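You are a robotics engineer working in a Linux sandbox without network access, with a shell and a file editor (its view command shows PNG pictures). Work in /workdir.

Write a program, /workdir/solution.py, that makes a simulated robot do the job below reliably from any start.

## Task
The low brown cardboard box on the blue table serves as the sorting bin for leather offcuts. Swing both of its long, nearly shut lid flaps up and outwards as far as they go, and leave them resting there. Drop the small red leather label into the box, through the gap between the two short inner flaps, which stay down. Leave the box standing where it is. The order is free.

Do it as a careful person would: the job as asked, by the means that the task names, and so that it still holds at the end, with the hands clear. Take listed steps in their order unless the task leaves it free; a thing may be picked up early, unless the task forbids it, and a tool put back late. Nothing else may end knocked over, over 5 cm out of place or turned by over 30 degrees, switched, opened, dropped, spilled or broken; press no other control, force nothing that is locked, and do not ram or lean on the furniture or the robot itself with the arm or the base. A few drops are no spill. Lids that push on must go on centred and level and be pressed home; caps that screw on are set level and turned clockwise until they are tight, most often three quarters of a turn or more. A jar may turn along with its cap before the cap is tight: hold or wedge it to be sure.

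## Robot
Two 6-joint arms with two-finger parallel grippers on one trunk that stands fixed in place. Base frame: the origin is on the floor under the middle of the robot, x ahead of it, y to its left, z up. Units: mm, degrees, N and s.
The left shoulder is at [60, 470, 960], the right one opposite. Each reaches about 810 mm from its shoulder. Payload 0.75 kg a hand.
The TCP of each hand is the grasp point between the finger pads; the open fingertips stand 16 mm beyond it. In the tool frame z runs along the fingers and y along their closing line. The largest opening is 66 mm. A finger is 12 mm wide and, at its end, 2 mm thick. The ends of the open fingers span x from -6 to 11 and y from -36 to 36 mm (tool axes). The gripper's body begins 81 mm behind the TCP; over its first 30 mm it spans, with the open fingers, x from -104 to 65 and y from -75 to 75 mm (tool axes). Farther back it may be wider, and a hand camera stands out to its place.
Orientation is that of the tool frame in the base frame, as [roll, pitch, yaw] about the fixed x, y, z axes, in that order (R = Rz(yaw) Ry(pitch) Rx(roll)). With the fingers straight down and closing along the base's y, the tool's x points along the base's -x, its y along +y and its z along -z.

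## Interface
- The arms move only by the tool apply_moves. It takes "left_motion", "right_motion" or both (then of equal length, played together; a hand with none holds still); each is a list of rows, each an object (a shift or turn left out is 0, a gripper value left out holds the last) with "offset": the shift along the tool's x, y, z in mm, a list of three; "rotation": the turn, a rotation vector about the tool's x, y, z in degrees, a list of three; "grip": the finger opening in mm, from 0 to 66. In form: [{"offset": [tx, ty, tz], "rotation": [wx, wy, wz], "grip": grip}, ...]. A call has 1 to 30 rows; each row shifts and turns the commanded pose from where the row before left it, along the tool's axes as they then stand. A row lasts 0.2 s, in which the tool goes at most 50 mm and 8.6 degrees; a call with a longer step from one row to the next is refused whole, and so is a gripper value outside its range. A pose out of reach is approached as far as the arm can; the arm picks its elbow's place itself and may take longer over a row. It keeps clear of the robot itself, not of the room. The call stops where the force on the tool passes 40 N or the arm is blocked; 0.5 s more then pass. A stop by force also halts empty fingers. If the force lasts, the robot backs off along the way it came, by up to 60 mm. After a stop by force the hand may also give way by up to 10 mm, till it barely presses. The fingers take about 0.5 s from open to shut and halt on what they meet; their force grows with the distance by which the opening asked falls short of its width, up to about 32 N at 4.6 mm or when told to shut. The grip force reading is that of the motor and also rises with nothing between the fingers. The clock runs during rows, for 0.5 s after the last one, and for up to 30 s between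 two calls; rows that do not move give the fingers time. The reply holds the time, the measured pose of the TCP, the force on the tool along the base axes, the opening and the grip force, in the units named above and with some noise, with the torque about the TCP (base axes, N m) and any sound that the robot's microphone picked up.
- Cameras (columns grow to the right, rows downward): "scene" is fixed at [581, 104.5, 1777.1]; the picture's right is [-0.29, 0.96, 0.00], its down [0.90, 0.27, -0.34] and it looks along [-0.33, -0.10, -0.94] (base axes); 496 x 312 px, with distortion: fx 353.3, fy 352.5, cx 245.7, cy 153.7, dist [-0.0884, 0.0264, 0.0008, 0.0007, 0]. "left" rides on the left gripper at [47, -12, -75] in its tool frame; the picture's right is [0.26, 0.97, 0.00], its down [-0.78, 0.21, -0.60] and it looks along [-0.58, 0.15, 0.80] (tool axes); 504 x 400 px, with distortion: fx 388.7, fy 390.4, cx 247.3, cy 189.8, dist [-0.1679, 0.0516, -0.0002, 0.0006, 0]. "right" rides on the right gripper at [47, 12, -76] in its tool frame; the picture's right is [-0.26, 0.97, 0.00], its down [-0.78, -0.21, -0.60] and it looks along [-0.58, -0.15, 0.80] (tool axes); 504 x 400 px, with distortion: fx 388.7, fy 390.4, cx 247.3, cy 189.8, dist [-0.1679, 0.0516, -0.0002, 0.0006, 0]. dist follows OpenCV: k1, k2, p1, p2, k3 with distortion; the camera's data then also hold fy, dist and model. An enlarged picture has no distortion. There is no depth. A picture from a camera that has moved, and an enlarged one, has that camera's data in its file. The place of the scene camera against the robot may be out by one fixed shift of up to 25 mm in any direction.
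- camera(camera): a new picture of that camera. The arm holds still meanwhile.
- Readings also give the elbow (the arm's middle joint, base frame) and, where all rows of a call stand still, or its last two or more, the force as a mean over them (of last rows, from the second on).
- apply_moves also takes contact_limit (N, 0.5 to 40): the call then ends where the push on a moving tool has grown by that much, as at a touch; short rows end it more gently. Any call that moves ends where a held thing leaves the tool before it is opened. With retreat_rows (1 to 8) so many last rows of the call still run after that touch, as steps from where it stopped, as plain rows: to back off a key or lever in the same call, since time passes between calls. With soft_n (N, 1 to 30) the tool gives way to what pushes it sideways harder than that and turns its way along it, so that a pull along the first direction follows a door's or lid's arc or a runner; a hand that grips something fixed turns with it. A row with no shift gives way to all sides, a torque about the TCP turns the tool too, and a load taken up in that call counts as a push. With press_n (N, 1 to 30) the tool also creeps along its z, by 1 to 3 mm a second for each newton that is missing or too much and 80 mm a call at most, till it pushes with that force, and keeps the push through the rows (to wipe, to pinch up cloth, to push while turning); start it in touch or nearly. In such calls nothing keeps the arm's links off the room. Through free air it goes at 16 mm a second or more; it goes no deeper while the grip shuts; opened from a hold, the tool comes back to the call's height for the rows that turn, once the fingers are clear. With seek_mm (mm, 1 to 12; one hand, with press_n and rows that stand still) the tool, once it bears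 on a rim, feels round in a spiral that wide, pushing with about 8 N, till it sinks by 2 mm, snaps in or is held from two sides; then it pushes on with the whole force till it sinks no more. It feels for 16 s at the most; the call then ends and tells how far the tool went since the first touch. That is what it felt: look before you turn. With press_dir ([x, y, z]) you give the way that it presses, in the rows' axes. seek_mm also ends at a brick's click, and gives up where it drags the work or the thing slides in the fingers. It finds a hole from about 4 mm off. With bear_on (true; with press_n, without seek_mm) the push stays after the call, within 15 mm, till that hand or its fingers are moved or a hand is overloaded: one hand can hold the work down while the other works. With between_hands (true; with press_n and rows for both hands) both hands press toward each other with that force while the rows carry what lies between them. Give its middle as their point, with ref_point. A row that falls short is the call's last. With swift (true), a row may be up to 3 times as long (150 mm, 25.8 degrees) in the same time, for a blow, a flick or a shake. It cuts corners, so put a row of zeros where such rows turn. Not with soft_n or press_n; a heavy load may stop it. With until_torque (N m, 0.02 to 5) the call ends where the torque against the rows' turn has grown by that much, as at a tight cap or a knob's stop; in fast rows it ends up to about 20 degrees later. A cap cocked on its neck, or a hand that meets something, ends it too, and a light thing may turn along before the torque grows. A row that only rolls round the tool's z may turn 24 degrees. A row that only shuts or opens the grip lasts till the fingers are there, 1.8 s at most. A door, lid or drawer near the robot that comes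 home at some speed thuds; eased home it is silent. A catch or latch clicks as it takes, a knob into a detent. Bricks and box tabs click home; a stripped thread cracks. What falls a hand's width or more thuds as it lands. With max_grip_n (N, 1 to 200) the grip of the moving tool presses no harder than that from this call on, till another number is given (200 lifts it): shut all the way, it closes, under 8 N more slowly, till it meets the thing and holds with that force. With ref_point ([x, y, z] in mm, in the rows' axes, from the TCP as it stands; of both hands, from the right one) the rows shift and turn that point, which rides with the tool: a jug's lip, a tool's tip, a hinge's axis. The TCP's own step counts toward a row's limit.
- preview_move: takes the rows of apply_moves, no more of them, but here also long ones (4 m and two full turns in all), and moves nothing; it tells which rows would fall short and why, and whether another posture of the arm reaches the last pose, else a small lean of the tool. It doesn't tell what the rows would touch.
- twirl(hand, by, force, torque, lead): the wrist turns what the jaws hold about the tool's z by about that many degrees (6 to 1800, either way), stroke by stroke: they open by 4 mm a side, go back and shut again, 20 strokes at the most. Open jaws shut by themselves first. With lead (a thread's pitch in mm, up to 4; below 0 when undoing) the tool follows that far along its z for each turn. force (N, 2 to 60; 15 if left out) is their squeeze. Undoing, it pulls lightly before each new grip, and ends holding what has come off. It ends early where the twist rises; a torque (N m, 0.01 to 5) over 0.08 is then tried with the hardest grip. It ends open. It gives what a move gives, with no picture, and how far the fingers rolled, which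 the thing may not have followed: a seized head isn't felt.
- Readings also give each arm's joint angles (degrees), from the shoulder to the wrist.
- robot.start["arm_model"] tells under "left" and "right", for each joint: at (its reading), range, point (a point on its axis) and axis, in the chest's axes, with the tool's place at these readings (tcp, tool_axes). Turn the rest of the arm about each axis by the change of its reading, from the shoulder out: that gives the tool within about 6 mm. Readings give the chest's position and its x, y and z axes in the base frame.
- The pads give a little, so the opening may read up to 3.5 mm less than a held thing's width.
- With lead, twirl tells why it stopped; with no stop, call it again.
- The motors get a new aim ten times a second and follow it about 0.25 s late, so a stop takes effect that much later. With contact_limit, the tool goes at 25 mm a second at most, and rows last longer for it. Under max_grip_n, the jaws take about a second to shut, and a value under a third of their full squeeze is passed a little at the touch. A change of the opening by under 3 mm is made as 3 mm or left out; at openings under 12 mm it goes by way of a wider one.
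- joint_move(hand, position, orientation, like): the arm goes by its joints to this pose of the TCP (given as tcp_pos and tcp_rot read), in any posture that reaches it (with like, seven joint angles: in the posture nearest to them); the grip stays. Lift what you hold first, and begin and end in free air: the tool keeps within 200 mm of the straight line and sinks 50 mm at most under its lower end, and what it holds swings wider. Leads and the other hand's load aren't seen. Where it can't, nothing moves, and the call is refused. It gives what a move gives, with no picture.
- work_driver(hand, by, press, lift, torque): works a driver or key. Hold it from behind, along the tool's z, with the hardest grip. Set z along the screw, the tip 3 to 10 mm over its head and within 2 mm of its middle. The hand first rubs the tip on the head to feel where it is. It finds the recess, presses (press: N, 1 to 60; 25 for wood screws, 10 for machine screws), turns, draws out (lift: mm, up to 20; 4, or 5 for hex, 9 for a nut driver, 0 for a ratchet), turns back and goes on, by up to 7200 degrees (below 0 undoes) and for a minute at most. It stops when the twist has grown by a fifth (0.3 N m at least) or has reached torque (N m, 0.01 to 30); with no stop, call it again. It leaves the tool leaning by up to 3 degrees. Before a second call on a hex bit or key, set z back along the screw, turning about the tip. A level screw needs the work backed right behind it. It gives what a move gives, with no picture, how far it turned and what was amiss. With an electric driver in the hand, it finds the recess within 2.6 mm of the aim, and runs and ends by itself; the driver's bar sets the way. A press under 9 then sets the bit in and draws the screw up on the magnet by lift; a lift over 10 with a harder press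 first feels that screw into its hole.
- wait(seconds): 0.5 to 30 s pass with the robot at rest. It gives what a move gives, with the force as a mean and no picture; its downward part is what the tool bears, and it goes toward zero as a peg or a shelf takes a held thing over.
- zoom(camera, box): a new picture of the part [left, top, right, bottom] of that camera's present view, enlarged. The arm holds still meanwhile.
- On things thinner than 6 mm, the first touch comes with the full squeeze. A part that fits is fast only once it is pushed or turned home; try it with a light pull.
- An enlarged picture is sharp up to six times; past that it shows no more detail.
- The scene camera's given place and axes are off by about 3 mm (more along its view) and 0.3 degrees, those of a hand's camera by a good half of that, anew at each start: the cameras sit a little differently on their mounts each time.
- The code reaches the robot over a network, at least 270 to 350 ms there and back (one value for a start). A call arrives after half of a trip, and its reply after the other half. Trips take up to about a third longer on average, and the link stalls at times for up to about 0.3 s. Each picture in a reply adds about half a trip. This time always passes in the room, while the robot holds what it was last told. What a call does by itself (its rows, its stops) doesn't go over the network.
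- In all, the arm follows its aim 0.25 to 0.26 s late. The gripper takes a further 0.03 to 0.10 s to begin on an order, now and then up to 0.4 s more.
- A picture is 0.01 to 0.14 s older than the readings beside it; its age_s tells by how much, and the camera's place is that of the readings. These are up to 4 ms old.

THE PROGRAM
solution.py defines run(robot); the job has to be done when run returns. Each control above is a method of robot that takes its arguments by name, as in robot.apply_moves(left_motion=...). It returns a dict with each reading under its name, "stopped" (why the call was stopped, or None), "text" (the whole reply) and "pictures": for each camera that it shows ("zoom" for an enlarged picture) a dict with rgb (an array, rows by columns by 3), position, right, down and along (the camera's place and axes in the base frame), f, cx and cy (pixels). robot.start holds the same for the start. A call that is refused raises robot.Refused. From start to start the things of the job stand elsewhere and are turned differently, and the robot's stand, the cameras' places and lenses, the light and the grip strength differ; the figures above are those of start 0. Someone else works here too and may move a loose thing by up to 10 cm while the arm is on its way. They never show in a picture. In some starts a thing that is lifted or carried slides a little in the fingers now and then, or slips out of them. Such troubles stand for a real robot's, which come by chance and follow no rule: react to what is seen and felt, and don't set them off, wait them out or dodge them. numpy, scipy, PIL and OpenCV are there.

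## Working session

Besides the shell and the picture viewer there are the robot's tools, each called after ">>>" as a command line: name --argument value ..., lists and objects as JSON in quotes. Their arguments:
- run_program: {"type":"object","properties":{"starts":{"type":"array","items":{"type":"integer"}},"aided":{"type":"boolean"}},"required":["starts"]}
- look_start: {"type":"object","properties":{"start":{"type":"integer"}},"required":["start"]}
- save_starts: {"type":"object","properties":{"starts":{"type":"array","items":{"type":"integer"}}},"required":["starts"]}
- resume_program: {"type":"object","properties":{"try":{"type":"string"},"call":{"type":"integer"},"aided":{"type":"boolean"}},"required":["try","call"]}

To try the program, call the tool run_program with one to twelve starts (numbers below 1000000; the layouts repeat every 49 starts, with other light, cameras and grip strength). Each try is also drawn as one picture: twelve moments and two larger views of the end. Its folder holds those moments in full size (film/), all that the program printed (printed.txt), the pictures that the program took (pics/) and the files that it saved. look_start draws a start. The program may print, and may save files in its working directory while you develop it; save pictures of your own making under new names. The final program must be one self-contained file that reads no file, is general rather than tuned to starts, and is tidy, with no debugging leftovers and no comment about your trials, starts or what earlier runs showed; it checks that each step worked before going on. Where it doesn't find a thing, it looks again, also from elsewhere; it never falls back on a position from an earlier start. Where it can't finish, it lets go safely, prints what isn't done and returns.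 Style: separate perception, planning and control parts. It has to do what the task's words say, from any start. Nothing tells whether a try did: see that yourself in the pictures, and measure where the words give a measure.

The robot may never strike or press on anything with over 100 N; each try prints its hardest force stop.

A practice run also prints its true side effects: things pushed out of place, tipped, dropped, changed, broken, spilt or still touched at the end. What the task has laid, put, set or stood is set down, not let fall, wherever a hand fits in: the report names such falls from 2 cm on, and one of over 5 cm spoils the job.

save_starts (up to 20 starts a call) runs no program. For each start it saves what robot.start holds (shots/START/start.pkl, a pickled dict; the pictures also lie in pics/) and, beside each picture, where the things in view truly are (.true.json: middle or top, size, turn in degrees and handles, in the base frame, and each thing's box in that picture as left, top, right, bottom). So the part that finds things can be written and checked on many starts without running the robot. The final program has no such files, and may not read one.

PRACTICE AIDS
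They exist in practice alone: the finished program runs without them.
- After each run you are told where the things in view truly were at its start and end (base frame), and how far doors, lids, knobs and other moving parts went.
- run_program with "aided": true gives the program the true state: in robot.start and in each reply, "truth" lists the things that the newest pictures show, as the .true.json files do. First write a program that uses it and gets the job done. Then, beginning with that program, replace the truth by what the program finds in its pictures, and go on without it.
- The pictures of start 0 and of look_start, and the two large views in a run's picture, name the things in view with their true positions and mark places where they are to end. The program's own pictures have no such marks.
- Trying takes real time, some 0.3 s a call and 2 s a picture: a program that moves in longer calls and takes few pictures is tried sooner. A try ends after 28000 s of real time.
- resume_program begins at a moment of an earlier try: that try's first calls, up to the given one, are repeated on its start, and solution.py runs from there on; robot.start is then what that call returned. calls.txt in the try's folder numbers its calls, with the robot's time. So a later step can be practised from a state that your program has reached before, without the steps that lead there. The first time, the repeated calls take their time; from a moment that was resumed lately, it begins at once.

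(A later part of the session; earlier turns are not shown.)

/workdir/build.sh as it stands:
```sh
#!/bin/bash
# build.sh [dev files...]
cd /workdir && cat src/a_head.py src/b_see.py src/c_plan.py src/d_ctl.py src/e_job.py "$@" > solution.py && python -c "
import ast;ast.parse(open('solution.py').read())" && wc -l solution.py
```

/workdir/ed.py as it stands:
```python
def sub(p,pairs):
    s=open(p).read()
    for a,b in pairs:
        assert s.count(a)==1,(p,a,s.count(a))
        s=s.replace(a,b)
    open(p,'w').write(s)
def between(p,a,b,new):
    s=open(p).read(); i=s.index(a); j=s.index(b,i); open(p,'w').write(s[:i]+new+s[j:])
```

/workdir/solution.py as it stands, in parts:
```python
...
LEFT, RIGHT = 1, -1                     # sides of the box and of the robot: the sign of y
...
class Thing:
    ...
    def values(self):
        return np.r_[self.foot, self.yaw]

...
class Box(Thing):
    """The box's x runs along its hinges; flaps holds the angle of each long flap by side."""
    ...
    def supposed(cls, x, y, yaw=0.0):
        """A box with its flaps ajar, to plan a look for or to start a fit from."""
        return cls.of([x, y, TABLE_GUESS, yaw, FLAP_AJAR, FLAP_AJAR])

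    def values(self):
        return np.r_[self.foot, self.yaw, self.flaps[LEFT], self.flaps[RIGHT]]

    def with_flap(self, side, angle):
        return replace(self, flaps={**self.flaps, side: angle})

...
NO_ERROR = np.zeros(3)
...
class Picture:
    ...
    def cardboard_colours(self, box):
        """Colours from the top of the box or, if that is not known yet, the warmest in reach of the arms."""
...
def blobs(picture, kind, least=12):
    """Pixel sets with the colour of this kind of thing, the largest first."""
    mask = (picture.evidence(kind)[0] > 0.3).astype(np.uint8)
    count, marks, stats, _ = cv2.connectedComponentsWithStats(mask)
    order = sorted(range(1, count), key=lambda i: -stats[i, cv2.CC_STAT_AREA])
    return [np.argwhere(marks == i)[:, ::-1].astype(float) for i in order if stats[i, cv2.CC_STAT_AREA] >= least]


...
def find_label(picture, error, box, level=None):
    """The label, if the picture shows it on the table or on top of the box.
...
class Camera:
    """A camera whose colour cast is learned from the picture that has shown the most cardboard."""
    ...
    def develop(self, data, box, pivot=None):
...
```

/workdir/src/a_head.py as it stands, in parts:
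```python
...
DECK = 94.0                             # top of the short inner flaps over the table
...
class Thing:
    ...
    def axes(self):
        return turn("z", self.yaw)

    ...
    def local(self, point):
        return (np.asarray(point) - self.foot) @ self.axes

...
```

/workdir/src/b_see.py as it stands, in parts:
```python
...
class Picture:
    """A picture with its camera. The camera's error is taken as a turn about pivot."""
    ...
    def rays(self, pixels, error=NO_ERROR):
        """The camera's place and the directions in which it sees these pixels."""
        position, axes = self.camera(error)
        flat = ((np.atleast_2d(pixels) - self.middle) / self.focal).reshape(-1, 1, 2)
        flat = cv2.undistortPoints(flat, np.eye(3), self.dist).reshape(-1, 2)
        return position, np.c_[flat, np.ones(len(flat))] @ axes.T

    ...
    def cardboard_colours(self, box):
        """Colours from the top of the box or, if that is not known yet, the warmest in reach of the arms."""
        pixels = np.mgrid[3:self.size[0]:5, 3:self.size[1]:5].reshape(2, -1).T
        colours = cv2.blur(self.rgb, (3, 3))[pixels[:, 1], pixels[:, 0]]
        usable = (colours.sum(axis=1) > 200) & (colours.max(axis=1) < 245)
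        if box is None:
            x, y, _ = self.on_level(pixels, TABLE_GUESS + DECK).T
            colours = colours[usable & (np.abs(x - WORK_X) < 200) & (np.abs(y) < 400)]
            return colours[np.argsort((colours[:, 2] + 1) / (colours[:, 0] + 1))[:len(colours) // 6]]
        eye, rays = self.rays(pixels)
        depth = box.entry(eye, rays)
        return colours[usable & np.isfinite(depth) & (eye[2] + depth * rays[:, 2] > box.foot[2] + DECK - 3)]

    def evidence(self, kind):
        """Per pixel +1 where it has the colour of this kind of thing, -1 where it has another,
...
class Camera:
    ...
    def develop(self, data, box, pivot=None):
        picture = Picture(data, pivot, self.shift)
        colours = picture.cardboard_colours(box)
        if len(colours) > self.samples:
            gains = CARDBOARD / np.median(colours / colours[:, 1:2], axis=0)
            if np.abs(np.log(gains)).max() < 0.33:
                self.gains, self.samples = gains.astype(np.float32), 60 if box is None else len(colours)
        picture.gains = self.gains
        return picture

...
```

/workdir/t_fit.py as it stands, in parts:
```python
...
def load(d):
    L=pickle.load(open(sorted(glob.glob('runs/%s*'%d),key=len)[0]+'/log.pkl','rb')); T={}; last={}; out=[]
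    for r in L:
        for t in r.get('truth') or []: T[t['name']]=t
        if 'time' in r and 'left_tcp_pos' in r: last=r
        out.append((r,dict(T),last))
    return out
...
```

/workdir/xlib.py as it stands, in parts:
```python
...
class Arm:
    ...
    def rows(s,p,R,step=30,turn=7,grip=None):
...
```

>>> run_program --starts '[5047,5054,5055,5059,5060,5064,5066,5069,5073,5078,5086,5090]'

```text
start 5047: the program ran to its end; ended at 344 s after 184 calls; force stops 0; side effects: none; picture: runs/032_start5047/film.png
truly, at the start (base frame, mm): cardboard box front flap middle [442.0, -65.0, 947.0], turned to -60.3 degrees (shut -90.0, open 60.0); cardboard box back flap middle [470.0, 71.0, 947.0], turned to -60.3 degrees (shut -90.0, open 60.0); red leather label middle [451.0, -197.0, 821.0], turned -38.0 degrees; cardboard box middle [456.0, 3.0, 866.0], turned -12.0 degrees; cardboard box left flap middle [367.0, 22.0, 912.0], turned to -90.0 degrees (shut -90.0, open 60.0); cardboard box right flap middle [545.0, -16.0, 912.0], turned to -90.0 degrees (shut -90.0, open 60.0)
truly, at the end (base frame, mm): cardboard box front flap middle [417.0, -165.0, 947.0], turned to 60.0 degrees (shut -90.0, open 60.0); cardboard box back flap middle [491.0, 175.0, 947.0], turned to 60.0 degrees (shut -90.0, open 60.0); red leather label middle [465.0, 72.0, 827.0], turned -102.0 degrees; cardboard box middle [454.0, 5.0, 866.0], turned -12.0 degrees
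truly, parts that move: cardboard box front flap turns from -90 (shut) to 60 (open) degrees: -60.3 at the start, -60.6 to 60 on the way, 60 at the end; cardboard box back flap turns from -90 (shut) to 60 (open) degrees: -60.3 at the start, -60.3 to 60 on the way, 60 at the end; cardboard box left flap turns from -90 (shut) to 60 (open) degrees: -90 at the start, -90 to -90 on the way, -90 at the end; cardboard box right flap turns from -90 (shut) to 60 (open) degrees: -90 at the start, -90 to -90 on the way, -90 at the end; shavings box slides from 0 (shut) to 40 (open) mm: 0 at the start, 0 to 0 on the way, 0 at the end; sharpener crank turns from 0 (shut) to 360 (open) degrees: 0 at the start, 0 to 0 on the way, 0 at the end; silver binder clip arm turns from 0 (shut) to 30 (open) degrees: -0 at the start, -0 to -0 on the way, -0 at the end; black binder clip arm turns from 0 (shut) to 30 (open) degrees: -0 at the start, -0 to -0 on the way, -0 at the end
Setback: the right arm stopped early: stopped in row 9 (right hand): the held thing left the tool; the commanded pose is now the measured one.
Setback: the right arm stopped early: stopped in row 9 (right hand): the held thing left the tool; the commanded pose is now the measured one.
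Setback: the right arm stopped early: stopped in row 6 (right hand): the held thing left the tool; the commanded pose is now the measured one.
Both flaps are open and the label is in the box.

start 5054: the program ran to its end; ended at 160 s after 92 calls; force stops 0; side effects: none; picture: runs/032_start5054/film.png
truly, at the start (base frame, mm): cardboard box front flap middle [484.0, 6.0, 947.0], turned to -60.3 degrees (shut -90.0, open 60.0); cardboard box back flap middle [484.0, 145.0, 947.0], turned to -60.3 degrees (shut -90.0, open 60.0); red leather label middle [452.0, -265.0, 821.0], turned 92.0 degrees; cardboard box middle [484.0, 76.0, 866.0], turned 0.0 degrees; cardboard box left flap middle [393.0, 76.0, 912.0], turned to -90.0 degrees (shut -90.0, open 60.0); cardboard box right flap middle [575.0, 76.0, 912.0], turned to -90.0 degrees (shut -90.0, open 60.0)
truly, at the end (base frame, mm): cardboard box front flap middle [483.0, -98.0, 947.0], turned to 60.0 degrees (shut -90.0, open 60.0); cardboard box back flap middle [484.0, 251.0, 947.0], turned to 60.0 degrees (shut -90.0, open 60.0); red leather label middle [485.0, 73.0, 827.0], turned 89.0 degrees; cardboard box middle [483.0, 77.0, 866.0], turned 0.0 degrees
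truly, parts that move: cardboard box front flap turns from -90 (shut) to 60 (open) degrees: -60.3 at the start, -60.6 to 60 on the way, 60 at the end; cardboard box back flap turns from -90 (shut) to 60 (open) degrees: -60.3 at the start, -60.3 to 60 on the way, 60 at the end; cardboard box left flap turns from -90 (shut) to 60 (open) degrees: -90 at the start, -90 to -90 on the way, -90 at the end; cardboard box right flap turns from -90 (shut) to 60 (open) degrees: -90 at the start, -90 to -90 on the way, -90 at the end; silver binder clip arm turns from 0 (shut) to 30 (open) degrees: -0 at the start, -0 to -0 on the way, -0 at the end; shavings box slides from 0 (shut) to 40 (open) mm: 0 at the start, 0 to 0 on the way, 0 at the end; sharpener crank turns from 0 (shut) to 360 (open) degrees: 0 at the start, 0 to 0 on the way, 0 at the end; black binder clip arm turns from 0 (shut) to 30 (open) degrees: -0 at the start, -0 to -0 on the way, -0 at the end
Both flaps are open and the label is in the box.

start 5055: the program ran to its end; ended at 172 s after 106 calls; force stops 0; side effects: none; picture: runs/032_start5055/film.png
truly, at the start (base frame, mm): cardboard box front flap middle [557.0, 31.0, 947.0], turned to -60.3 degrees (shut -90.0, open 60.0); cardboard box back flap middle [557.0, 169.0, 947.0], turned to -60.3 degrees (shut -90.0, open 60.0); red leather label middle [526.0, -247.0, 821.0], turned -66.0 degrees; cardboard box middle [557.0, 100.0, 866.0], turned 0.0 degrees; cardboard box left flap middle [466.0, 100.0, 912.0], turned to -90.0 degrees (shut -90.0, open 60.0); cardboard box right flap middle [648.0, 100.0, 912.0], turned to -90.0 degrees (shut -90.0, open 60.0)
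truly, at the end (base frame, mm): cardboard box front flap middle [554.0, -73.0, 947.0], turned to 60.0 degrees (shut -90.0, open 60.0); cardboard box back flap middle [556.0, 276.0, 947.0], turned to 60.0 degrees (shut -90.0, open 60.0); red leather label middle [579.0, 68.0, 827.0], turned 86.0 degrees; cardboard box middle [555.0, 102.0, 866.0], turned 0.0 degrees
truly, parts that move: cardboard box front flap turns from -90 (shut) to 60 (open) degrees: -60.3 at the start, -60.6 to 60 on the way, 60 at the end; cardboard box back flap turns from -90 (shut) to 60 (open) degrees: -60.3 at the start, -60.3 to 60 on the way, 60 at the end; cardboard box left flap turns from -90 (shut) to 60 (open) degrees: -90 at the start, -90 to -90 on the way, -90 at the end; cardboard box right flap turns from -90 (shut) to 60 (open) degrees: -90 at the start, -90 to -90 on the way, -90 at the end; silver binder clip arm turns from 0 (shut) to 30 (open) degrees: -0 at the start, -0 to -0 on the way, -0 at the end; shavings box slides from 0 (shut) to 40 (open) mm: 0 at the start, 0 to 0 on the way, 0 at the end; sharpener crank turns from 0 (shut) to 360 (open) degrees: 0 at the start, 0 to 0 on the way, 0 at the end; black binder clip arm turns from 0 (shut) to 30 (open) degrees: -0 at the start, -0 to -0 on the way, -0 at the end
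Setback: the label is not seen lying flat where it was.
Both flaps are open and the label is in the box.

start 5059: the program ran to its end; ended at 154 s after 92 calls; force stops 0; side effects: none; picture: runs/032_start5059/film.png
truly, at the start (base frame, mm): cardboard box front flap middle [496.0, -37.0, 947.0], turned to -60.3 degrees (shut -90.0, open 60.0); cardboard box back flap middle [518.0, 99.0, 947.0], turned to -60.3 degrees (shut -90.0, open 60.0); red leather label middle [487.0, -183.0, 821.0], turned 156.0 degrees; cardboard box middle [507.0, 31.0, 866.0], turned -10.0 degrees; cardboard box left flap middle [417.0, 46.0, 912.0], turned to -90.0 degrees (shut -90.0, open 60.0); cardboard box right flap middle [597.0, 16.0, 912.0], turned to -90.0 degrees (shut -90.0, open 60.0)
truly, at the end (base frame, mm): cardboard box front flap middle [477.0, -141.0, 947.0], turned to 60.0 degrees (shut -90.0, open 60.0); cardboard box back flap middle [535.0, 203.0, 947.0], turned to 60.0 degrees (shut -90.0, open 60.0); red leather label middle [519.0, 81.0, 827.0], turned 79.0 degrees; cardboard box middle [506.0, 31.0, 866.0], turned -10.0 degrees
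truly, parts that move: cardboard box front flap turns from -90 (shut) to 60 (open) degrees: -60.3 at the start, -60.6 to 60 on the way, 60 at the end; cardboard box back flap turns from -90 (shut) to 60 (open) degrees: -60.3 at the start, -60.3 to 60 on the way, 60 at the end; cardboard box left flap turns from -90 (shut) to 60 (open) degrees: -90 at the start, -90 to -90 on the way, -90 at the end; cardboard box right flap turns from -90 (shut) to 60 (open) degrees: -90 at the start, -90 to -90 on the way, -90 at the end; shavings box slides from 0 (shut) to 40 (open) mm: 0 at the start, 0 to 0 on the way, 0 at the end; sharpener crank turns from 0 (shut) to 360 (open) degrees: 0 at the start, 0 to 0 on the way, 0 at the end; silver binder clip arm turns from 0 (shut) to 30 (open) degrees: -0 at the start, -0 to -0 on the way, -0 at the end
Both flaps are open and the label is in the box.

start 5060: the program ran to its end; ended at 298 s after 171 calls; force stops 0; side effects: none; picture: runs/032_start5060/film.png
truly, at the start (base frame, mm): cardboard box front flap middle [470.0, -164.0, 947.0], turned to -60.3 degrees (shut -90.0, open 60.0); cardboard box back flap middle [470.0, -26.0, 947.0], turned to -60.3 degrees (shut -90.0, open 60.0); red leather label middle [460.0, -352.0, 821.0], turned 59.0 degrees; cardboard box middle [470.0, -95.0, 866.0], turned 0.0 degrees; cardboard box left flap middle [379.0, -95.0, 912.0], turned to -90.0 degrees (shut -90.0, open 60.0); cardboard box right flap middle [561.0, -95.0, 912.0], turned to -90.0 degrees (shut -90.0, open 60.0)
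truly, at the end (base frame, mm): cardboard box front flap middle [470.0, -270.0, 947.0], turned to 60.0 degrees (shut -90.0, open 60.0); cardboard box back flap middle [469.0, 79.0, 947.0], turned to 60.0 degrees (shut -90.0, open 60.0); red leather label middle [469.0, -52.0, 827.0], turned -90.0 degrees; cardboard box middle [469.0, -95.0, 866.0], turned 0.0 degrees; eraser middle [640.0, 395.0, 826.0], turned -55.0 degrees; red pattern weight middle [626.0, 696.0, 847.0], turned -90.0 degrees
truly, parts that move: cardboard box front flap turns from -90 (shut) to 60 (open) degrees: -60.3 at the start, -61 to 60 on the way, 60 at the end; cardboard box back flap turns from -90 (shut) to 60 (open) degrees: -60.3 at the start, -60.3 to 60 on the way, 60 at the end; cardboard box left flap turns from -90 (shut) to 60 (open) degrees: -90 at the start, -90 to -90 on the way, -90 at the end; cardboard box right flap turns from -90 (shut) to 60 (open) degrees: -90 at the start, -90 to -90 on the way, -90 at the end; shavings box slides from 0 (shut) to 40 (open) mm: 0 at the start, 0 to 0 on the way, 0 at the end; sharpener crank turns from 0 (shut) to 360 (open) degrees: 0 at the start, 0 to 0 on the way, 0 at the end; silver binder clip arm turns from 0 (shut) to 30 (open) degrees: -0 at the start, -0 to -0 on the way, -0 at the end
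Setback: the right arm stopped early: stopped in row 12 (right hand): the held thing left the tool; the commanded pose is now the measured one.
Setback: the right arm stopped early: stopped in row 28 (right hand): the held thing left the tool; the commanded pose is now the measured one.
Both flaps are open and the label is in the box.

start 5064: the program ran to its end; ended at 156 s after 98 calls; force stops 0; side effects: none; picture: runs/032_start5064/film.png
truly, at the start (base frame, mm): cardboard box front flap middle [470.0, -128.0, 947.0], turned to -60.3 degrees (shut -90.0, open 60.0); cardboard box back flap middle [470.0, 11.0, 947.0], turned to -60.3 degrees (shut -90.0, open 60.0); red leather label middle [440.0, -274.0, 821.0], turned 22.0 degrees; cardboard box middle [470.0, -58.0, 866.0], turned 0.0 degrees; cardboard box left flap middle [379.0, -58.0, 912.0], turned to -90.0 degrees (shut -90.0, open 60.0); cardboard box right flap middle [561.0, -58.0, 912.0], turned to -90.0 degrees (shut -90.0, open 60.0)
truly, at the end (base frame, mm): cardboard box front flap middle [468.0, -235.0, 947.0], turned to 60.0 degrees (shut -90.0, open 60.0); cardboard box back flap middle [468.0, 114.0, 947.0], turned to 60.0 degrees (shut -90.0, open 60.0); red leather label middle [468.0, 1.0, 827.0], turned -87.0 degrees; cardboard box middle [468.0, -60.0, 866.0], turned 0.0 degrees; eraser middle [640.0, 432.0, 826.0], turned -55.0 degrees; red pattern weight middle [627.0, 695.0, 847.0], turned -90.0 degrees
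truly, parts that move: cardboard box front flap turns from -90 (shut) to 60 (open) degrees: -60.3 at the start, -60.6 to 60 on the way, 60 at the end; cardboard box back flap turns from -90 (shut) to 60 (open) degrees: -60.3 at the start, -60.3 to 60 on the way, 60 at the end; cardboard box left flap turns from -90 (shut) to 60 (open) degrees: -90 at the start, -90 to -90 on the way, -90 at the end; cardboard box right flap turns from -90 (shut) to 60 (open) degrees: -90 at the start, -90 to -90 on the way, -90 at the end; shavings box slides from 0 (shut) to 40 (open) mm: 0 at the start, 0 to 0 on the way, 0 at the end; silver binder clip arm turns from 0 (shut) to 30 (open) degrees: -0 at the start, -0 to -0 on the way, -0 at the end; black binder clip arm turns from 0 (shut) to 30 (open) degrees: -0 at the start, -0 to -0 on the way, -0 at the end
Both flaps are open and the label is in the box.

start 5066: the program ran to its end; ended at 152 s after 89 calls; force stops 0; side effects: none; picture: runs/032_start5066/film.png
truly, at the start (base frame, mm): cardboard box front flap middle [470.0, -25.0, 947.0], turned to -60.3 degrees (shut -90.0, open 60.0); cardboard box back flap middle [456.0, 113.0, 947.0], turned to -60.3 degrees (shut -90.0, open 60.0); red leather label middle [460.0, -148.0, 821.0], turned -92.0 degrees; cardboard box middle [463.0, 44.0, 866.0], turned 6.0 degrees; cardboard box left flap middle [373.0, 34.0, 912.0], turned to -90.0 degrees (shut -90.0, open 60.0); cardboard box right flap middle [553.0, 54.0, 912.0], turned to -90.0 degrees (shut -90.0, open 60.0)
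truly, at the end (base frame, mm): cardboard box front flap middle [481.0, -129.0, 947.0], turned to 60.0 degrees (shut -90.0, open 60.0); cardboard box back flap middle [444.0, 218.0, 947.0], turned to 60.0 degrees (shut -90.0, open 60.0); red leather label middle [458.0, 95.0, 827.0], turned -86.0 degrees; cardboard box middle [462.0, 44.0, 866.0], turned 6.0 degrees
truly, parts that move: cardboard box front flap turns from -90 (shut) to 60 (open) degrees: -60.3 at the start, -60.6 to 60 on the way, 60 at the end; cardboard box back flap turns from -90 (shut) to 60 (open) degrees: -60.3 at the start, -60.3 to 60 on the way, 60 at the end; cardboard box left flap turns from -90 (shut) to 60 (open) degrees: -90 at the start, -90 to -90 on the way, -90 at the end; cardboard box right flap turns from -90 (shut) to 60 (open) degrees: -90 at the start, -90 to -90 on the way, -90 at the end; shavings box slides from 0 (shut) to 40 (open) mm: 0 at the start, 0 to 0 on the way, 0 at the end; sharpener crank turns from 0 (shut) to 360 (open) degrees: 0 at the start, 0 to 0 on the way, 0 at the end
Setback: the right arm stopped early: stopped in row 17 (right hand): the held thing left the tool; the commanded pose is now the measured one.
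Both flaps are open and the label is in the box.

start 5069: the program ran to its end; ended at 699 s after 248 calls; force stops 0; side effects: none; picture: runs/032_start5069/film.png
truly, at the start (base frame, mm): cardboard box front flap middle [470.0, -35.0, 947.0], turned to -60.3 degrees (shut -90.0, open 60.0); cardboard box back flap middle [470.0, 104.0, 947.0], turned to -60.3 degrees (shut -90.0, open 60.0); red leather label middle [448.0, -265.0, 821.0], turned -102.0 degrees; cardboard box middle [470.0, 35.0, 866.0], turned 0.0 degrees; cardboard box left flap middle [379.0, 35.0, 912.0], turned to -90.0 degrees (shut -90.0, open 60.0); cardboard box right flap middle [561.0, 35.0, 912.0], turned to -90.0 degrees (shut -90.0, open 60.0)
truly, at the end (base frame, mm): cardboard box front flap middle [468.0, -32.0, 947.0], turned to -60.8 degrees (shut -90.0, open 60.0); cardboard box back flap middle [470.0, 211.0, 947.0], turned to 60.0 degrees (shut -90.0, open 60.0); red leather label middle [448.0, -265.0, 821.0], turned -102.0 degrees; cardboard box middle [469.0, 37.0, 866.0], turned 0.0 degrees; eraser middle [640.0, 525.0, 826.0], turned -55.0 degrees
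truly, parts that move: cardboard box front flap turns from -90 (shut) to 60 (open) degrees: -60.3 at the start, -60.8 to -60.3 on the way, -60.8 at the end; cardboard box back flap turns from -90 (shut) to 60 (open) degrees: -60.3 at the start, -60.3 to 60 on the way, 60 at the end; cardboard box left flap turns from -90 (shut) to 60 (open) degrees: -90 at the start, -90 to -90 on the way, -90 at the end; cardboard box right flap turns from -90 (shut) to 60 (open) degrees: -90 at the start, -90 to -90 on the way, -90 at the end; sharpener crank turns from 0 (shut) to 360 (open) degrees: 0 at the start, 0 to 0 on the way, 0 at the end; shavings box slides from 0 (shut) to 40 (open) mm: 0 at the start, 0 to 0 on the way, 0 at the end
Setback: the label is not where it was.
Setback: the label is not where it was.
Setback: the label is not where it was.
Setback: the label is not where it was.
Setback: the label is not where it was.
Setback: the label is not where it was.
Setback: the label is not where it was.
Setback: the label is not where it was.
Setback: the label is not where it was.
Setback: the label is not where it was.
Setback: the label is not where it was.
Setback: the label is not where it was.
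Setback: the label is not where it was.
Setback: the label is not where it was.
Setback: the label is not where it was.
Setback: the label is not where it was.
Setback: the label is not where it was.
Setback: the label is not where it was.
Setback: the label is not where it was.
Setback: the label is not where it was.
Setback: the label is not where it was.
Setback: the label is not where it was.
Setback: the label is not where it was.
Setback: the label is not where it was.
Setback: the label is not where it was.
Setback: the label is not where it was.
Setback: the label is not where it was.
Setback: the label is not where it was.
Setback: the label is not where it was.
Not done: the right flap is not fully open; the label has not been seen in the box.

start 5073: the program ran to its end; ended at 246 s after 138 calls; force stops 0; side effects: none; picture: runs/032_start5073/film.png
truly, at the start (base frame, mm): cardboard box front flap middle [470.0, -113.0, 947.0], turned to -60.3 degrees (shut -90.0, open 60.0); cardboard box back flap middle [470.0, 25.0, 947.0], turned to -60.3 degrees (shut -90.0, open 60.0); red leather label middle [430.0, -220.0, 821.0], turned 128.0 degrees; cardboard box middle [470.0, -44.0, 866.0], turned 0.0 degrees; cardboard box left flap middle [379.0, -44.0, 912.0], turned to -90.0 degrees (shut -90.0, open 60.0); cardboard box right flap middle [561.0, -44.0, 912.0], turned to -90.0 degrees (shut -90.0, open 60.0); eraser middle [640.0, 446.0, 826.0], turned -55.0 degrees; red pattern weight middle [626.0, 696.0, 847.0], turned -90.0 degrees
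truly, at the end (base frame, mm): 
truly, parts that move: cardboard box front flap turns from -90 (shut) to 60 (open) degrees: -60.3 at the start, -60.8 to 60 on the way, 60 at the end; cardboard box back flap turns from -90 (shut) to 60 (open) degrees: -60.3 at the start, -60.3 to 60 on the way, 60 at the end; cardboard box left flap turns from -90 (shut) to 60 (open) degrees: -90 at the start, -90 to -90 on the way, -90 at the end; cardboard box right flap turns from -90 (shut) to 60 (open) degrees: -90 at the start, -90 to -90 on the way, -90 at the end; shavings box slides from 0 (shut) to 40 (open) mm: 0 at the start, 0 to 0 on the way, 0 at the end; sharpener crank turns from 0 (shut) to 360 (open) degrees: 0 at the start, 0 to 0 on the way, 0 at the end; silver binder clip arm turns from 0 (shut) to 30 (open) degrees: -0 at the start, -0 to -0 on the way, -0 at the end; black binder clip arm turns from 0 (shut) to 30 (open) degrees: -0 at the start, -0 to -0 on the way, -0 at the end
Setback: the label is not seen lying flat where it was.
Setback: the right arm stopped early: stopped in row 13 (right hand): the held thing left the tool; the commanded pose is now the measured one.
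Both flaps are open and the label is in the box.

start 5078: the program ran to its end; ended at 248 s after 134 calls; force stops 0; side effects: none; picture: runs/032_start5078/film.png
truly, at the start (base frame, mm): cardboard box front flap middle [455.0, -121.0, 947.0], turned to -60.3 degrees (shut -90.0, open 60.0); cardboard box back flap middle [447.0, 17.0, 947.0], turned to -60.3 degrees (shut -90.0, open 60.0); red leather label middle [431.0, -370.0, 821.0], turned -91.0 degrees; cardboard box middle [451.0, -52.0, 866.0], turned 3.0 degrees; cardboard box left flap middle [360.0, -57.0, 912.0], turned to -90.0 degrees (shut -90.0, open 60.0); cardboard box right flap middle [542.0, -47.0, 912.0], turned to -90.0 degrees (shut -90.0, open 60.0)
truly, at the end (base frame, mm): cardboard box front flap middle [460.0, -227.0, 947.0], turned to 60.0 degrees (shut -90.0, open 60.0); cardboard box back flap middle [441.0, 121.0, 947.0], turned to 60.0 degrees (shut -90.0, open 60.0); red leather label middle [474.0, -17.0, 827.0], turned -21.0 degrees; cardboard box middle [451.0, -53.0, 866.0], turned 3.0 degrees; red pattern weight middle [626.0, 646.0, 847.0], turned -90.0 degrees; eraser middle [640.0, 448.0, 826.0], turned -55.0 degrees; pattern sheet middle [366.0, 814.0, 820.0], its own corners [[343.0, 1043.0, 820.0], [216.0, 642.0, 816.0], [382.0, 588.0, 820.0], [523.0, 984.0, 820.0]], 100% lying open
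truly, parts that move: cardboard box front flap turns from -90 (shut) to 60 (open) degrees: -60.3 at the start, -60.6 to 60 on the way, 60 at the end; cardboard box back flap turns from -90 (shut) to 60 (open) degrees: -60.3 at the start, -60.3 to 60 on the way, 60 at the end; cardboard box left flap turns from -90 (shut) to 60 (open) degrees: -90 at the start, -90 to -90 on the way, -90 at the end; cardboard box right flap turns from -90 (shut) to 60 (open) degrees: -90 at the start, -90 to -90 on the way, -90 at the end; shavings box slides from 0 (shut) to 40 (open) mm: 0 at the start, 0 to 0 on the way, 0 at the end
Setback: the label is not seen lying flat where it was.
Setback: the right arm stopped early: stopped in row 6 (right hand): the held thing left the tool; the commanded pose is now the measured one.
Both flaps are open and the label is in the box.

start 5086: the program ran to its end; ended at 146 s after 92 calls; force stops 0; side effects: none; picture: runs/032_start5086/film.png
truly, at the start (base frame, mm): cardboard box front flap middle [485.0, -138.0, 947.0], turned to -60.3 degrees (shut -90.0, open 60.0); cardboard box back flap middle [471.0, 0.0, 947.0], turned to -60.3 degrees (shut -90.0, open 60.0); red leather label middle [460.0, -250.0, 821.0], turned 9.0 degrees; cardboard box middle [478.0, -69.0, 866.0], turned 5.0 degrees; cardboard box left flap middle [387.0, -78.0, 912.0], turned to -90.0 degrees (shut -90.0, open 60.0); cardboard box right flap middle [569.0, -60.0, 912.0], turned to -90.0 degrees (shut -90.0, open 60.0)
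truly, at the end (base frame, mm): cardboard box front flap middle [492.0, -245.0, 947.0], turned to 60.0 degrees (shut -90.0, open 60.0); cardboard box back flap middle [462.0, 103.0, 947.0], turned to 60.0 degrees (shut -90.0, open 60.0); red leather label middle [502.0, -6.0, 827.0], turned 45.0 degrees; cardboard box middle [477.0, -71.0, 866.0], turned 5.0 degrees; red pattern weight middle [627.0, 645.0, 847.0], turned -90.0 degrees; eraser middle [640.0, 464.0, 826.0], turned -55.0 degrees; pattern sheet middle [366.0, 814.0, 820.0], its own corners [[343.0, 1043.0, 820.0], [216.0, 642.0, 816.0], [382.0, 588.0, 820.0], [523.0, 984.0, 820.0]], 100% lying open
truly, parts that move: cardboard box front flap turns from -90 (shut) to 60 (open) degrees: -60.3 at the start, -60.5 to 60 on the way, 60 at the end; cardboard box back flap turns from -90 (shut) to 60 (open) degrees: -60.3 at the start, -60.3 to 60 on the way, 60 at the end; cardboard box left flap turns from -90 (shut) to 60 (open) degrees: -90 at the start, -90 to -90 on the way, -90 at the end; cardboard box right flap turns from -90 (shut) to 60 (open) degrees: -90 at the start, -90 to -90 on the way, -90 at the end; shavings box slides from 0 (shut) to 40 (open) mm: 0 at the start, 0 to 0 on the way, 0 at the end; silver binder clip arm turns from 0 (shut) to 30 (open) degrees: -0 at the start, -0 to -0 on the way, -0 at the end; black binder clip arm turns from 0 (shut) to 30 (open) degrees: -0 at the start, -0 to -0 on the way, -0 at the end
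Both flaps are open and the label is in the box.

start 5090: the program ran to its end; ended at 181 s after 102 calls; force stops 0; side effects: none; picture: runs/032_start5090/film.png
truly, at the start (base frame, mm): cardboard box front flap middle [507.0, -5.0, 947.0], turned to -60.3 degrees (shut -90.0, open 60.0); cardboard box back flap middle [493.0, 133.0, 947.0], turned to -60.3 degrees (shut -90.0, open 60.0); red leather label middle [472.0, -189.0, 821.0], turned 172.0 degrees; cardboard box middle [500.0, 64.0, 866.0], turned 6.0 degrees; cardboard box left flap middle [409.0, 55.0, 912.0], turned to -90.0 degrees (shut -90.0, open 60.0); cardboard box right flap middle [591.0, 73.0, 912.0], turned to -90.0 degrees (shut -90.0, open 60.0)
truly, at the end (base frame, mm): cardboard box front flap middle [516.0, -110.0, 947.0], turned to 60.0 degrees (shut -90.0, open 60.0); cardboard box back flap middle [480.0, 237.0, 947.0], turned to 60.0 degrees (shut -90.0, open 60.0); red leather label middle [516.0, 124.0, 827.0], turned -86.0 degrees; cardboard box middle [498.0, 64.0, 866.0], turned 6.0 degrees
truly, parts that move: cardboard box front flap turns from -90 (shut) to 60 (open) degrees: -60.3 at the start, -60.7 to 60 on the way, 60 at the end; cardboard box back flap turns from -90 (shut) to 60 (open) degrees: -60.3 at the start, -60.3 to 60 on the way, 60 at the end; cardboard box left flap turns from -90 (shut) to 60 (open) degrees: -90 at the start, -90 to -90 on the way, -90 at the end; cardboard box right flap turns from -90 (shut) to 60 (open) degrees: -90 at the start, -90 to -90 on the way, -90 at the end; shavings box slides from 0 (shut) to 40 (open) mm: 0 at the start, 0 to 0 on the way, 0 at the end; sharpener crank turns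 from 0 (shut) to 360 (open) degrees: 0 at the start, 0 to 0 on the way, 0 at the end
Both flaps are open and the label is in the box.
```

```bash
cd /workdir && ls runs/032_start5069/pics | grep png | head -40 | tr '\n' ' '; python - <<'E'
import cv2,numpy as np,glob
d='runs/032_start5069/pics/'
R=sorted(glob.glob(d+'*_right.png'))
L=sorted(glob.glob(d+'*_left.png'))
print(R[:6],L[:6])
fs=[R[0],R[1],R[2],R[-1],sorted(glob.glob(d+'*_scene.png'))[5],L[1]]
ims=[cv2.resize(cv2.imread(f),(441,350)) for f in fs]
for i,f in zip(ims,fs): cv2.putText(i,f[len(d):],(5,20),0,0.6,(0,255,255),2)
cv2.imwrite('tmp/m32.png',np.vstack([np.hstack(ims[:3]),np.hstack(ims[3:])]))
E
```

```text
000_left.png 000_right.png 000_scene.png 006_scene.png 007_scene.png 008_zoom.png 011_scene.png 012_left.png 014_left.png 019_left.png 023_zoom.png 026_zoom.png 028_zoom.png 030_zoom.png 033_zoom.png 035_zoom.png 037_zoom.png 039_zoom.png 042_zoom.png 044_zoom.png 046_zoom.png 049_zoom.png 053_scene.png 054_zoom.png 057_scene.png 058_right.png 062_scene.png 063_zoom.png 066_scene.png 067_right.png 071_scene.png 072_zoom.png 075_scene.png 076_right.png 079_scene.png 080_zoom.png 083_scene.png 084_right.png 087_scene.png 088_zoom.png ['runs/032_start5069/pics/000_right.png', 'runs/032_start5069/pics/058_right.png', 'runs/032_start5069/pics/067_right.png', 'runs/032_start5069/pics/076_right.png', 'runs/032_start5069/pics/084_right.png', 'runs/032_start5069/pics/092_right.png'] ['runs/032_start5069/pics/000_left.png', 'runs/032_start5069/pics/012_left.png', 'runs/032_start5069/pics/014_left.png', 'runs/032_start5069/pics/019_left.png']
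```

View /workdir/tmp/m32.png

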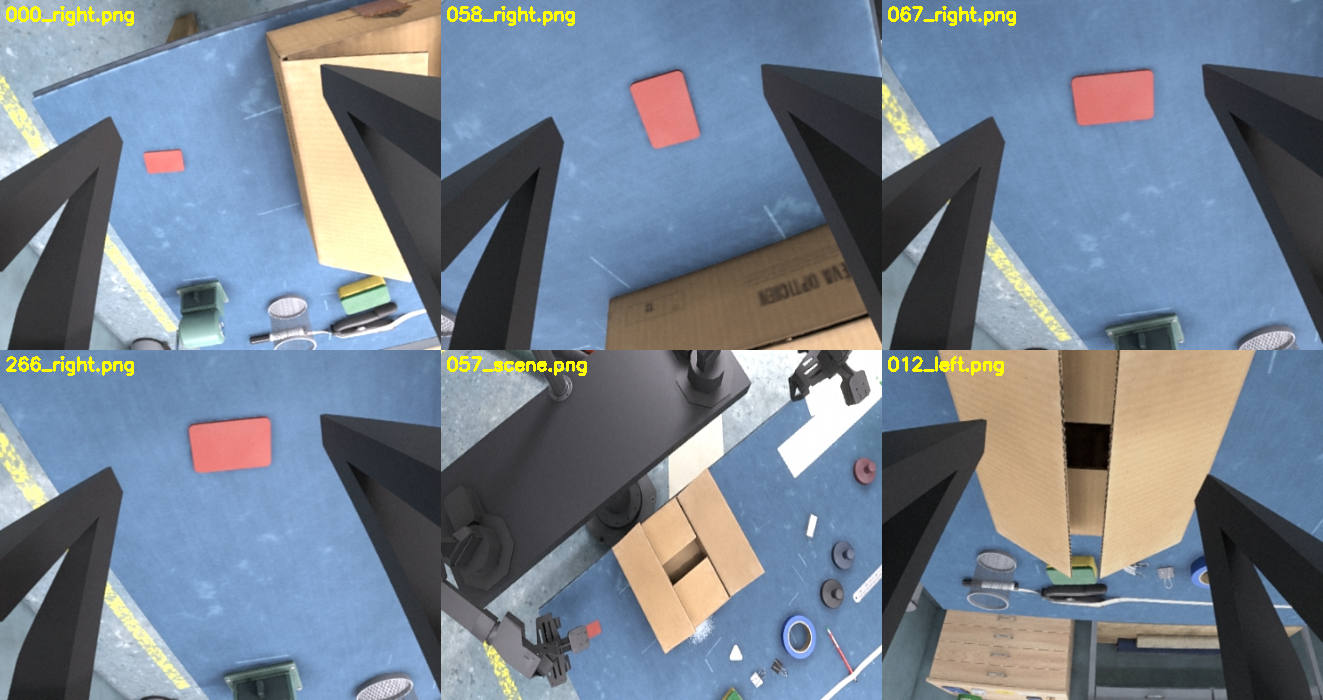

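```bash
cd /workdir && cat > t_5069.py <<'E'
import json,cv2,numpy as np,sys
from solution import *
def data(f):
    d=json.load(open(f[:-4]+'.json')); d['rgb']=cv2.imread(f)[...,::-1]; return d
d='runs/032_start5069/pics/'
box=Box.supposed(470,35)
cam=Camera(None,'right'); p=cam.develop(data(d+'000_right.png'),box)
c=p.cardboard_colours(box); print('n',len(c),'median',np.median(c,axis=0),'gains',cam.gains)
for f in ('058','067'):
    p=cam.develop(data(d+f+'_right.png'),box.with_flap(LEFT,60)); print(f,cam.gains,cam.samples)
    for px in blobs(p,Label,40)[:3]:
        x,y=px.astype(int).T; raw=p.rgb[y,x].mean(0); r,g,b=raw*p.gains; print(len(px),raw.round(),'ratio %.2f'%((g-b)/(r-g)))
    print(find_label(p,NO_ERROR,box,820.))
E
python t_5069.py; cat t_red3.py | head -40
```

```text
n 628 median [87.888885 86.77777  86.5     ] gains [1.158866  1.        0.7785099]
058 [1.158866  1.        0.7785099] 628
4828 [222. 127. 125.] ratio 0.23
None
067 [1.158866  1.        0.7785099] 628
5158 [216. 122. 121.] ratio 0.22
None
from t_fit import *
class R: pass
rows={}; ims=[]
def look(pic,b,lab,tag):
    r,g,bl=cv2.split(cv2.GaussianBlur(pic.rgb,(0,0),.8)*pic.gains)
    for px in blobs(pic,Label,40)[:8]:
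        eye,(ray,)=pic.rays(px.mean(axis=0)); d=b.entry(eye,ray); h=eye[2]+d*ray[2] if np.isfinite(d) else b.foot[2]
        m,l,w,y=footprint(pic.on_level(px,h+2)); p=np.r_[m,h]
        if np.linalg.norm(p-b.foot)>520: continue
        off=np.linalg.norm(px.mean(0)-pic.project(lab)[0])*np.linalg.norm(lab-pic.position)/pic.focal[0]
        inside=np.abs(b.local(lab)[:2]).max()<120 and lab[2]<860
        i=px[:,1].astype(int),px[:,0].astype(int); c=np.array([np.median(q[i]) for q in (r,g,bl)])
        kind=('true' if off<45 else 'false')+(' gap' if b.in_gap(p) else ' out')+(' (in)' if inside else '')+(' scene' if tag[1]=='scene' else ' hand')
        rows.setdefault(kind,[]).append((*c,(c[1]-c[2])/(c[0]-c[1]),len(px),l,w))
        if kind=='true gap (in) hand' and len(ims)<12 and tag[0] not in [t for t,_ in ims]:
            ims.append((tag[0],cv2.resize(np.clip(pic.rgb*pic.gains,0,255)[...,::-1].astype(np.uint8),None,fx=.6,fy=.6)))
for s in range(60):
    r=R(); r.start=start(s); T=truth(s)
    for n in ('scene','left','right'): look(Camera(r,n).first_picture(tbox(T)),tbox(T),np.array(T['red leather label']['centre']),(s,n))
for d in sorted(glob.glob('runs/01[0-9]*')):
    try: L=load(d[5:])
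    except Exception: continue
    r=R(); r.start=L[0][0]; C={n:Camera(r,n) for n in ('scene','left','right')}; b=tbox(L[0][1]); [c.first_picture(b) for c in C.values()]
    for i,(q,T,last) in enumerate(L[1:300],1):
        if q['call'][0]!='camera': continue
        n=q['call'][1]['camera']; b=tbox(T); look(C[n].develop(q['pictures'][n],b),b,np.array(T['red leather label']['centre']),(d,n))
np.set_printoptions(precision=2)
for k,v in sorted(rows.items()):
    v=np.array(v); print(k,len(v),'R',np.percentile(v[:,0],[0,5,50,100]).round(),'hue',np.percentile(v[:,3],[0,2,50,98,100]),'px',np.percentile(v[:,4],[0,50,100]).round(),'len',np.percentile(v[:,5],[0,50,100]).round())
grid([i for _,i in ims],4,'tmp/a.png')
```

>>> save_starts --starts '[6000,6001,6002,6003,6004,6005,6006,6007,6008,6009,6010,6011,6012,6013,6014,6015,6016,6017,6018,6019]'

```text
shots/6000: start.pkl, pics/000_scene.true.json, pics/000_right.true.json, pics/000_left.true.json
shots/6001: start.pkl, pics/000_scene.true.json, pics/000_right.true.json, pics/000_left.true.json
shots/6002: start.pkl, pics/000_scene.true.json, pics/000_right.true.json, pics/000_left.true.json
shots/6003: start.pkl, pics/000_scene.true.json, pics/000_right.true.json, pics/000_left.true.json
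shots/6004: start.pkl, pics/000_scene.true.json, pics/000_right.true.json, pics/000_left.true.json
shots/6005: start.pkl, pics/000_scene.true.json, pics/000_right.true.json, pics/000_left.true.json
shots/6006: start.pkl, pics/000_scene.true.json, pics/000_right.true.json, pics/000_left.true.json
shots/6007: start.pkl, pics/000_scene.true.json, pics/000_right.true.json, pics/000_left.true.json
shots/6008: start.pkl, pics/000_scene.true.json, pics/000_right.true.json, pics/000_left.true.json
shots/6009: start.pkl, pics/000_scene.true.json, pics/000_right.true.json, pics/000_left.true.json
shots/6010: start.pkl, pics/000_scene.true.json, pics/000_right.true.json, pics/000_left.true.json
shots/6011: start.pkl, pics/000_scene.true.json, pics/000_right.true.json, pics/000_left.true.json
shots/6012: start.pkl, pics/000_scene.true.json, pics/000_right.true.json, pics/000_left.true.json
shots/6013: start.pkl, pics/000_scene.true.json, pics/000_right.true.json, pics/000_left.true.json
shots/6014: start.pkl, pics/000_scene.true.json, pics/000_right.true.json, pics/000_left.true.json
shots/6015: start.pkl, pics/000_scene.true.json, pics/000_right.true.json, pics/000_left.true.json
shots/6016: start.pkl, pics/000_scene.true.json, pics/000_right.true.json, pics/000_left.true.json
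shots/6017: start.pkl, pics/000_scene.true.json, pics/000_right.true.json, pics/000_left.true.json
shots/6018: start.pkl, pics/000_scene.true.json, pics/000_right.true.json, pics/000_left.true.json
shots/6019: start.pkl, pics/000_scene.true.json, pics/000_right.true.json, pics/000_left.true.json
```

```bash
cd /workdir && cat > t_gain.py <<'E'
# first pictures of all runs and saved starts: colour statistics
import json,cv2,numpy as np,glob,re,pickle
from solution import *
def data(f):
    d=json.load(open(f[:-4]+'.json')); d['rgb']=cv2.imread(f)[...,::-1]; return d
def things(n):
    T=json.load(open(glob.glob('shots/%d/pics/*scene.true.json'%(n%49))[0])); T=T if isinstance(T,list) else T.get('things',T)
    return {t['name']:t for t in T}
def firsts():
    seen={}
    for d in sorted(glob.glob('shots/*'))+sorted(glob.glob('runs/0*_start*')):
        n=int(re.search(r'(\d+)$',d)[1])
        if n in seen or d[5:8] in ('026','027','030'): continue
        f={c:sorted(glob.glob(d+'/pics/*%s.png'%c)) for c in ('scene','left','right')}
        if all(f.values()) and all('000' in v[0].split('/')[-1] or 'shots' in d for v in f.values()): seen[n]={c:v[0] for c,v in f.items()}
    return seen
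def tbox(n):
    b=things(n)['cardboard box']; return Box.supposed(*b['centre'][:2],b['yaw'])
if __name__=='__main__':
    F=firsts(); print(len(F))
    np.set_printoptions(precision=2,suppress=True)
    for c in ('scene','left','right'):
        G=[]
        for n,f in F.items():
            cam=Camera(None,c); p=cam.develop(data(f[c]),tbox(n))
            col=p.cardboard_colours(tbox(n))
            if cam.samples>60: G.append((n,cam.samples,*cam.gains[[0,2]],np.median(col.sum(1)),np.median(col[:,0]/col[:,2])))
        G=np.array(G); print(c,len(G),'\n',np.percentile(G[:,1:],[0,2,10,50,90,98,100],axis=0).T)
        print(' odd',[(int(g[0]),int(g[1]),round(g[4]),round(g[5],2)) for g in G if g[5]<1.25 or g[4]<330])
E
python t_gain.py
```

```text
169
scene 169 
 [[147.   220.08 293.6  411.   539.2  565.28 598.  ]
 [  0.9    0.93   0.95   0.99   1.03   1.06   1.11]
 [  0.93   0.94   0.96   1.01   1.06   1.1    1.16]
 [353.72 370.81 413.58 461.11 535.81 572.39 584.5 ]
 [  1.3    1.38   1.43   1.53   1.68   1.81   1.88]]
 odd []
left 126 
 [[ 361.    465.5   828.5  1388.   1978.   2124.   2153.  ]
 [   0.9     0.93    0.96    1.      1.04    1.09    1.21]
 [   0.9     0.92    0.95    1.      1.05    1.09    1.19]
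 [ 266.11  331.72  418.06  496.22  570.53  588.69  629.17]
 [   1.13    1.29    1.4     1.51    1.64    1.79    1.94]]
 odd [(49, 1934, 450, np.float64(1.13)), (55, 361, 307, np.float64(1.51)), (94, 468, 326, np.float64(1.63)), (4041, 420, 266, np.float64(1.55))]
right 160 
 [[ 103.    248.04  613.4  1167.   1651.6  1968.52 2166.  ]
 [   0.9     0.93    0.95    1.      1.04    1.09    1.16]
 [   0.78    0.92    0.95    1.      1.06    1.1     1.11]
 [ 261.11  370.47  421.56  486.25  567.82  599.48  615.72]
 [   1.01    1.3     1.39    1.51    1.68    1.75    1.82]]
 odd [(1005, 351, 364, np.float64(1.18)), (5069, 628, 261, np.float64(1.01))]
```

```bash
cd /workdir && python - <<'E'
from ed import sub
sub('src/b_see.py',[
('''        """Colours from the top of the box or, if that is not known yet, the warmest in reach of the arms."""
''','''        """Colours from the top of the box or, if that is not known yet, the warmest in reach of the arms.
        Burnt-out pixels are left out, and so are the robot's, which are darker and grey."""
'''),
('''        usable = (colours.sum(axis=1) > 200) & (colours.max(axis=1) < 245)
''','''        light = colours.sum(axis=1)
        usable = (light > 200) & (colours.max(axis=1) < 245)
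'''),
('''        return colours[usable & np.isfinite(depth) & (eye[2] + depth * rays[:, 2] > box.foot[2] + DECK - 3)]
''','''        on_top = np.isfinite(depth) & (eye[2] + depth * rays[:, 2] > box.foot[2] + DECK - 3)
        lit = light > 0.55 * np.percentile(light * on_top, 100 - 10 * on_top.mean())
        return colours[on_top & usable & lit & (colours[:, 0] > 1.2 * colours[:, 2])]
'''),
('np.abs(np.log(gains)).max() < 0.33','np.abs(np.log(gains)).max() < 0.2'),
])
E
./build.sh && python t_5069.py && python t_gain.py && cat > t_ratio.py <<'E'
# hue ratio and red evidence of the label in the first close hand pictures of each run, with first-picture gains
from t_gain import *
F=firsts(); rows=[]
for d in sorted(glob.glob('runs/0[23][0-9]_start*')):
    n=int(re.search(r'(\d+)$',d)[1])
    if n not in F or d[5:8] in ('026','027','030'): continue
    box=tbox(n); cam=Camera(None,'right'); cam.develop(data(F[n]['right']),box); first=cam.gains.copy()
    for f in sorted(glob.glob(d+'/pics/*_right.png'))[1:12]:
        p=cam.develop(data(f),box)
        if p.position[2]<1075 and abs(box.local(p.position)[1])>150 and p.axes[2,2]<-0.5:
            q=Picture(data(f)); B=blobs(q,Label,2500)
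            if B:
                x,y=B[0].astype(int).T; r,g,b=p.rgb[y,x].mean(0)*p.gains
                rows.append((n,(g-b)/(r-g),(p.evidence(Label)[0][y,x]>0.3).mean(),cam.samples)); break
R=np.array(rows); np.set_printoptions(precision=2,suppress=True); print(len(R),np.percentile(R[:,1:3],[0,2,50,98,100],axis=0).T); print(R[np.argsort(-R[:,1])[:5]])
E
python t_ratio.py
```

```text
1471 solution.py
n 218 median [202.55556 167.88889 129.11111] gains [0.9676619 1.        1.0081263]
058 [0.9676619 1.        1.0081263] 218
4740 [223. 128. 126.] ratio 0.01
Label(foot=array([ 444.21566772, -271.61016846,  820.        ]), yaw=81.079833984375)
067 [0.9676619 1.        1.0081263] 218
5074 [217. 123. 121.] ratio 0.01
Label(foot=array([ 448.56951904, -269.42672729,  820.        ]), yaw=81.5709457397461)
169
scene 169 
 [[117.   195.88 268.8  377.   499.2  536.92 542.  ]
 [  0.9    0.93   0.95   0.99   1.03   1.06   1.11]
 [  0.93   0.94   0.96   1.01   1.06   1.1    1.16]
 [355.33 373.01 416.58 465.33 542.03 580.08 598.56]
 [  1.31   1.38   1.43   1.53   1.68   1.81   1.88]]
 odd []
left 128 
 [[  76.     88.62  476.2  1085.5  1665.1  1785.36 1891.  ]
 [   0.9     0.92    0.96    1.      1.04    1.08    1.09]
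 [   0.9     0.92    0.95    1.      1.05    1.09    1.19]
 [ 359.    410.91  453.25  519.31  587.25  603.47  636.  ]
 [   1.28    1.3     1.4     1.51    1.68    1.79    1.94]]
 odd []
right 159 
 [[  98.    166.76  524.8   998.   1453.8  1765.28 1863.  ]
 [   0.9     0.93    0.95    1.      1.04    1.07    1.1 ]
 [   0.92    0.94    0.95    1.      1.06    1.1     1.11]
 [ 379.28  402.16  434.87  495.11  574.96  606.86  624.72]
 [   1.27    1.37    1.4     1.52    1.68    1.75    1.83]]
 odd []
91 [[-0.01 -0.    0.03  0.05  0.06]
 [ 0.98  0.98  1.    1.    1.  ]]
[[3052.      0.06    1.    641.  ]
 [1010.      0.06    1.   1776.  ]
 [4066.      0.05    1.    454.  ]
 [5066.      0.05    1.   1045.  ]
 [ 999.      0.05    0.99 1269.  ]]
```

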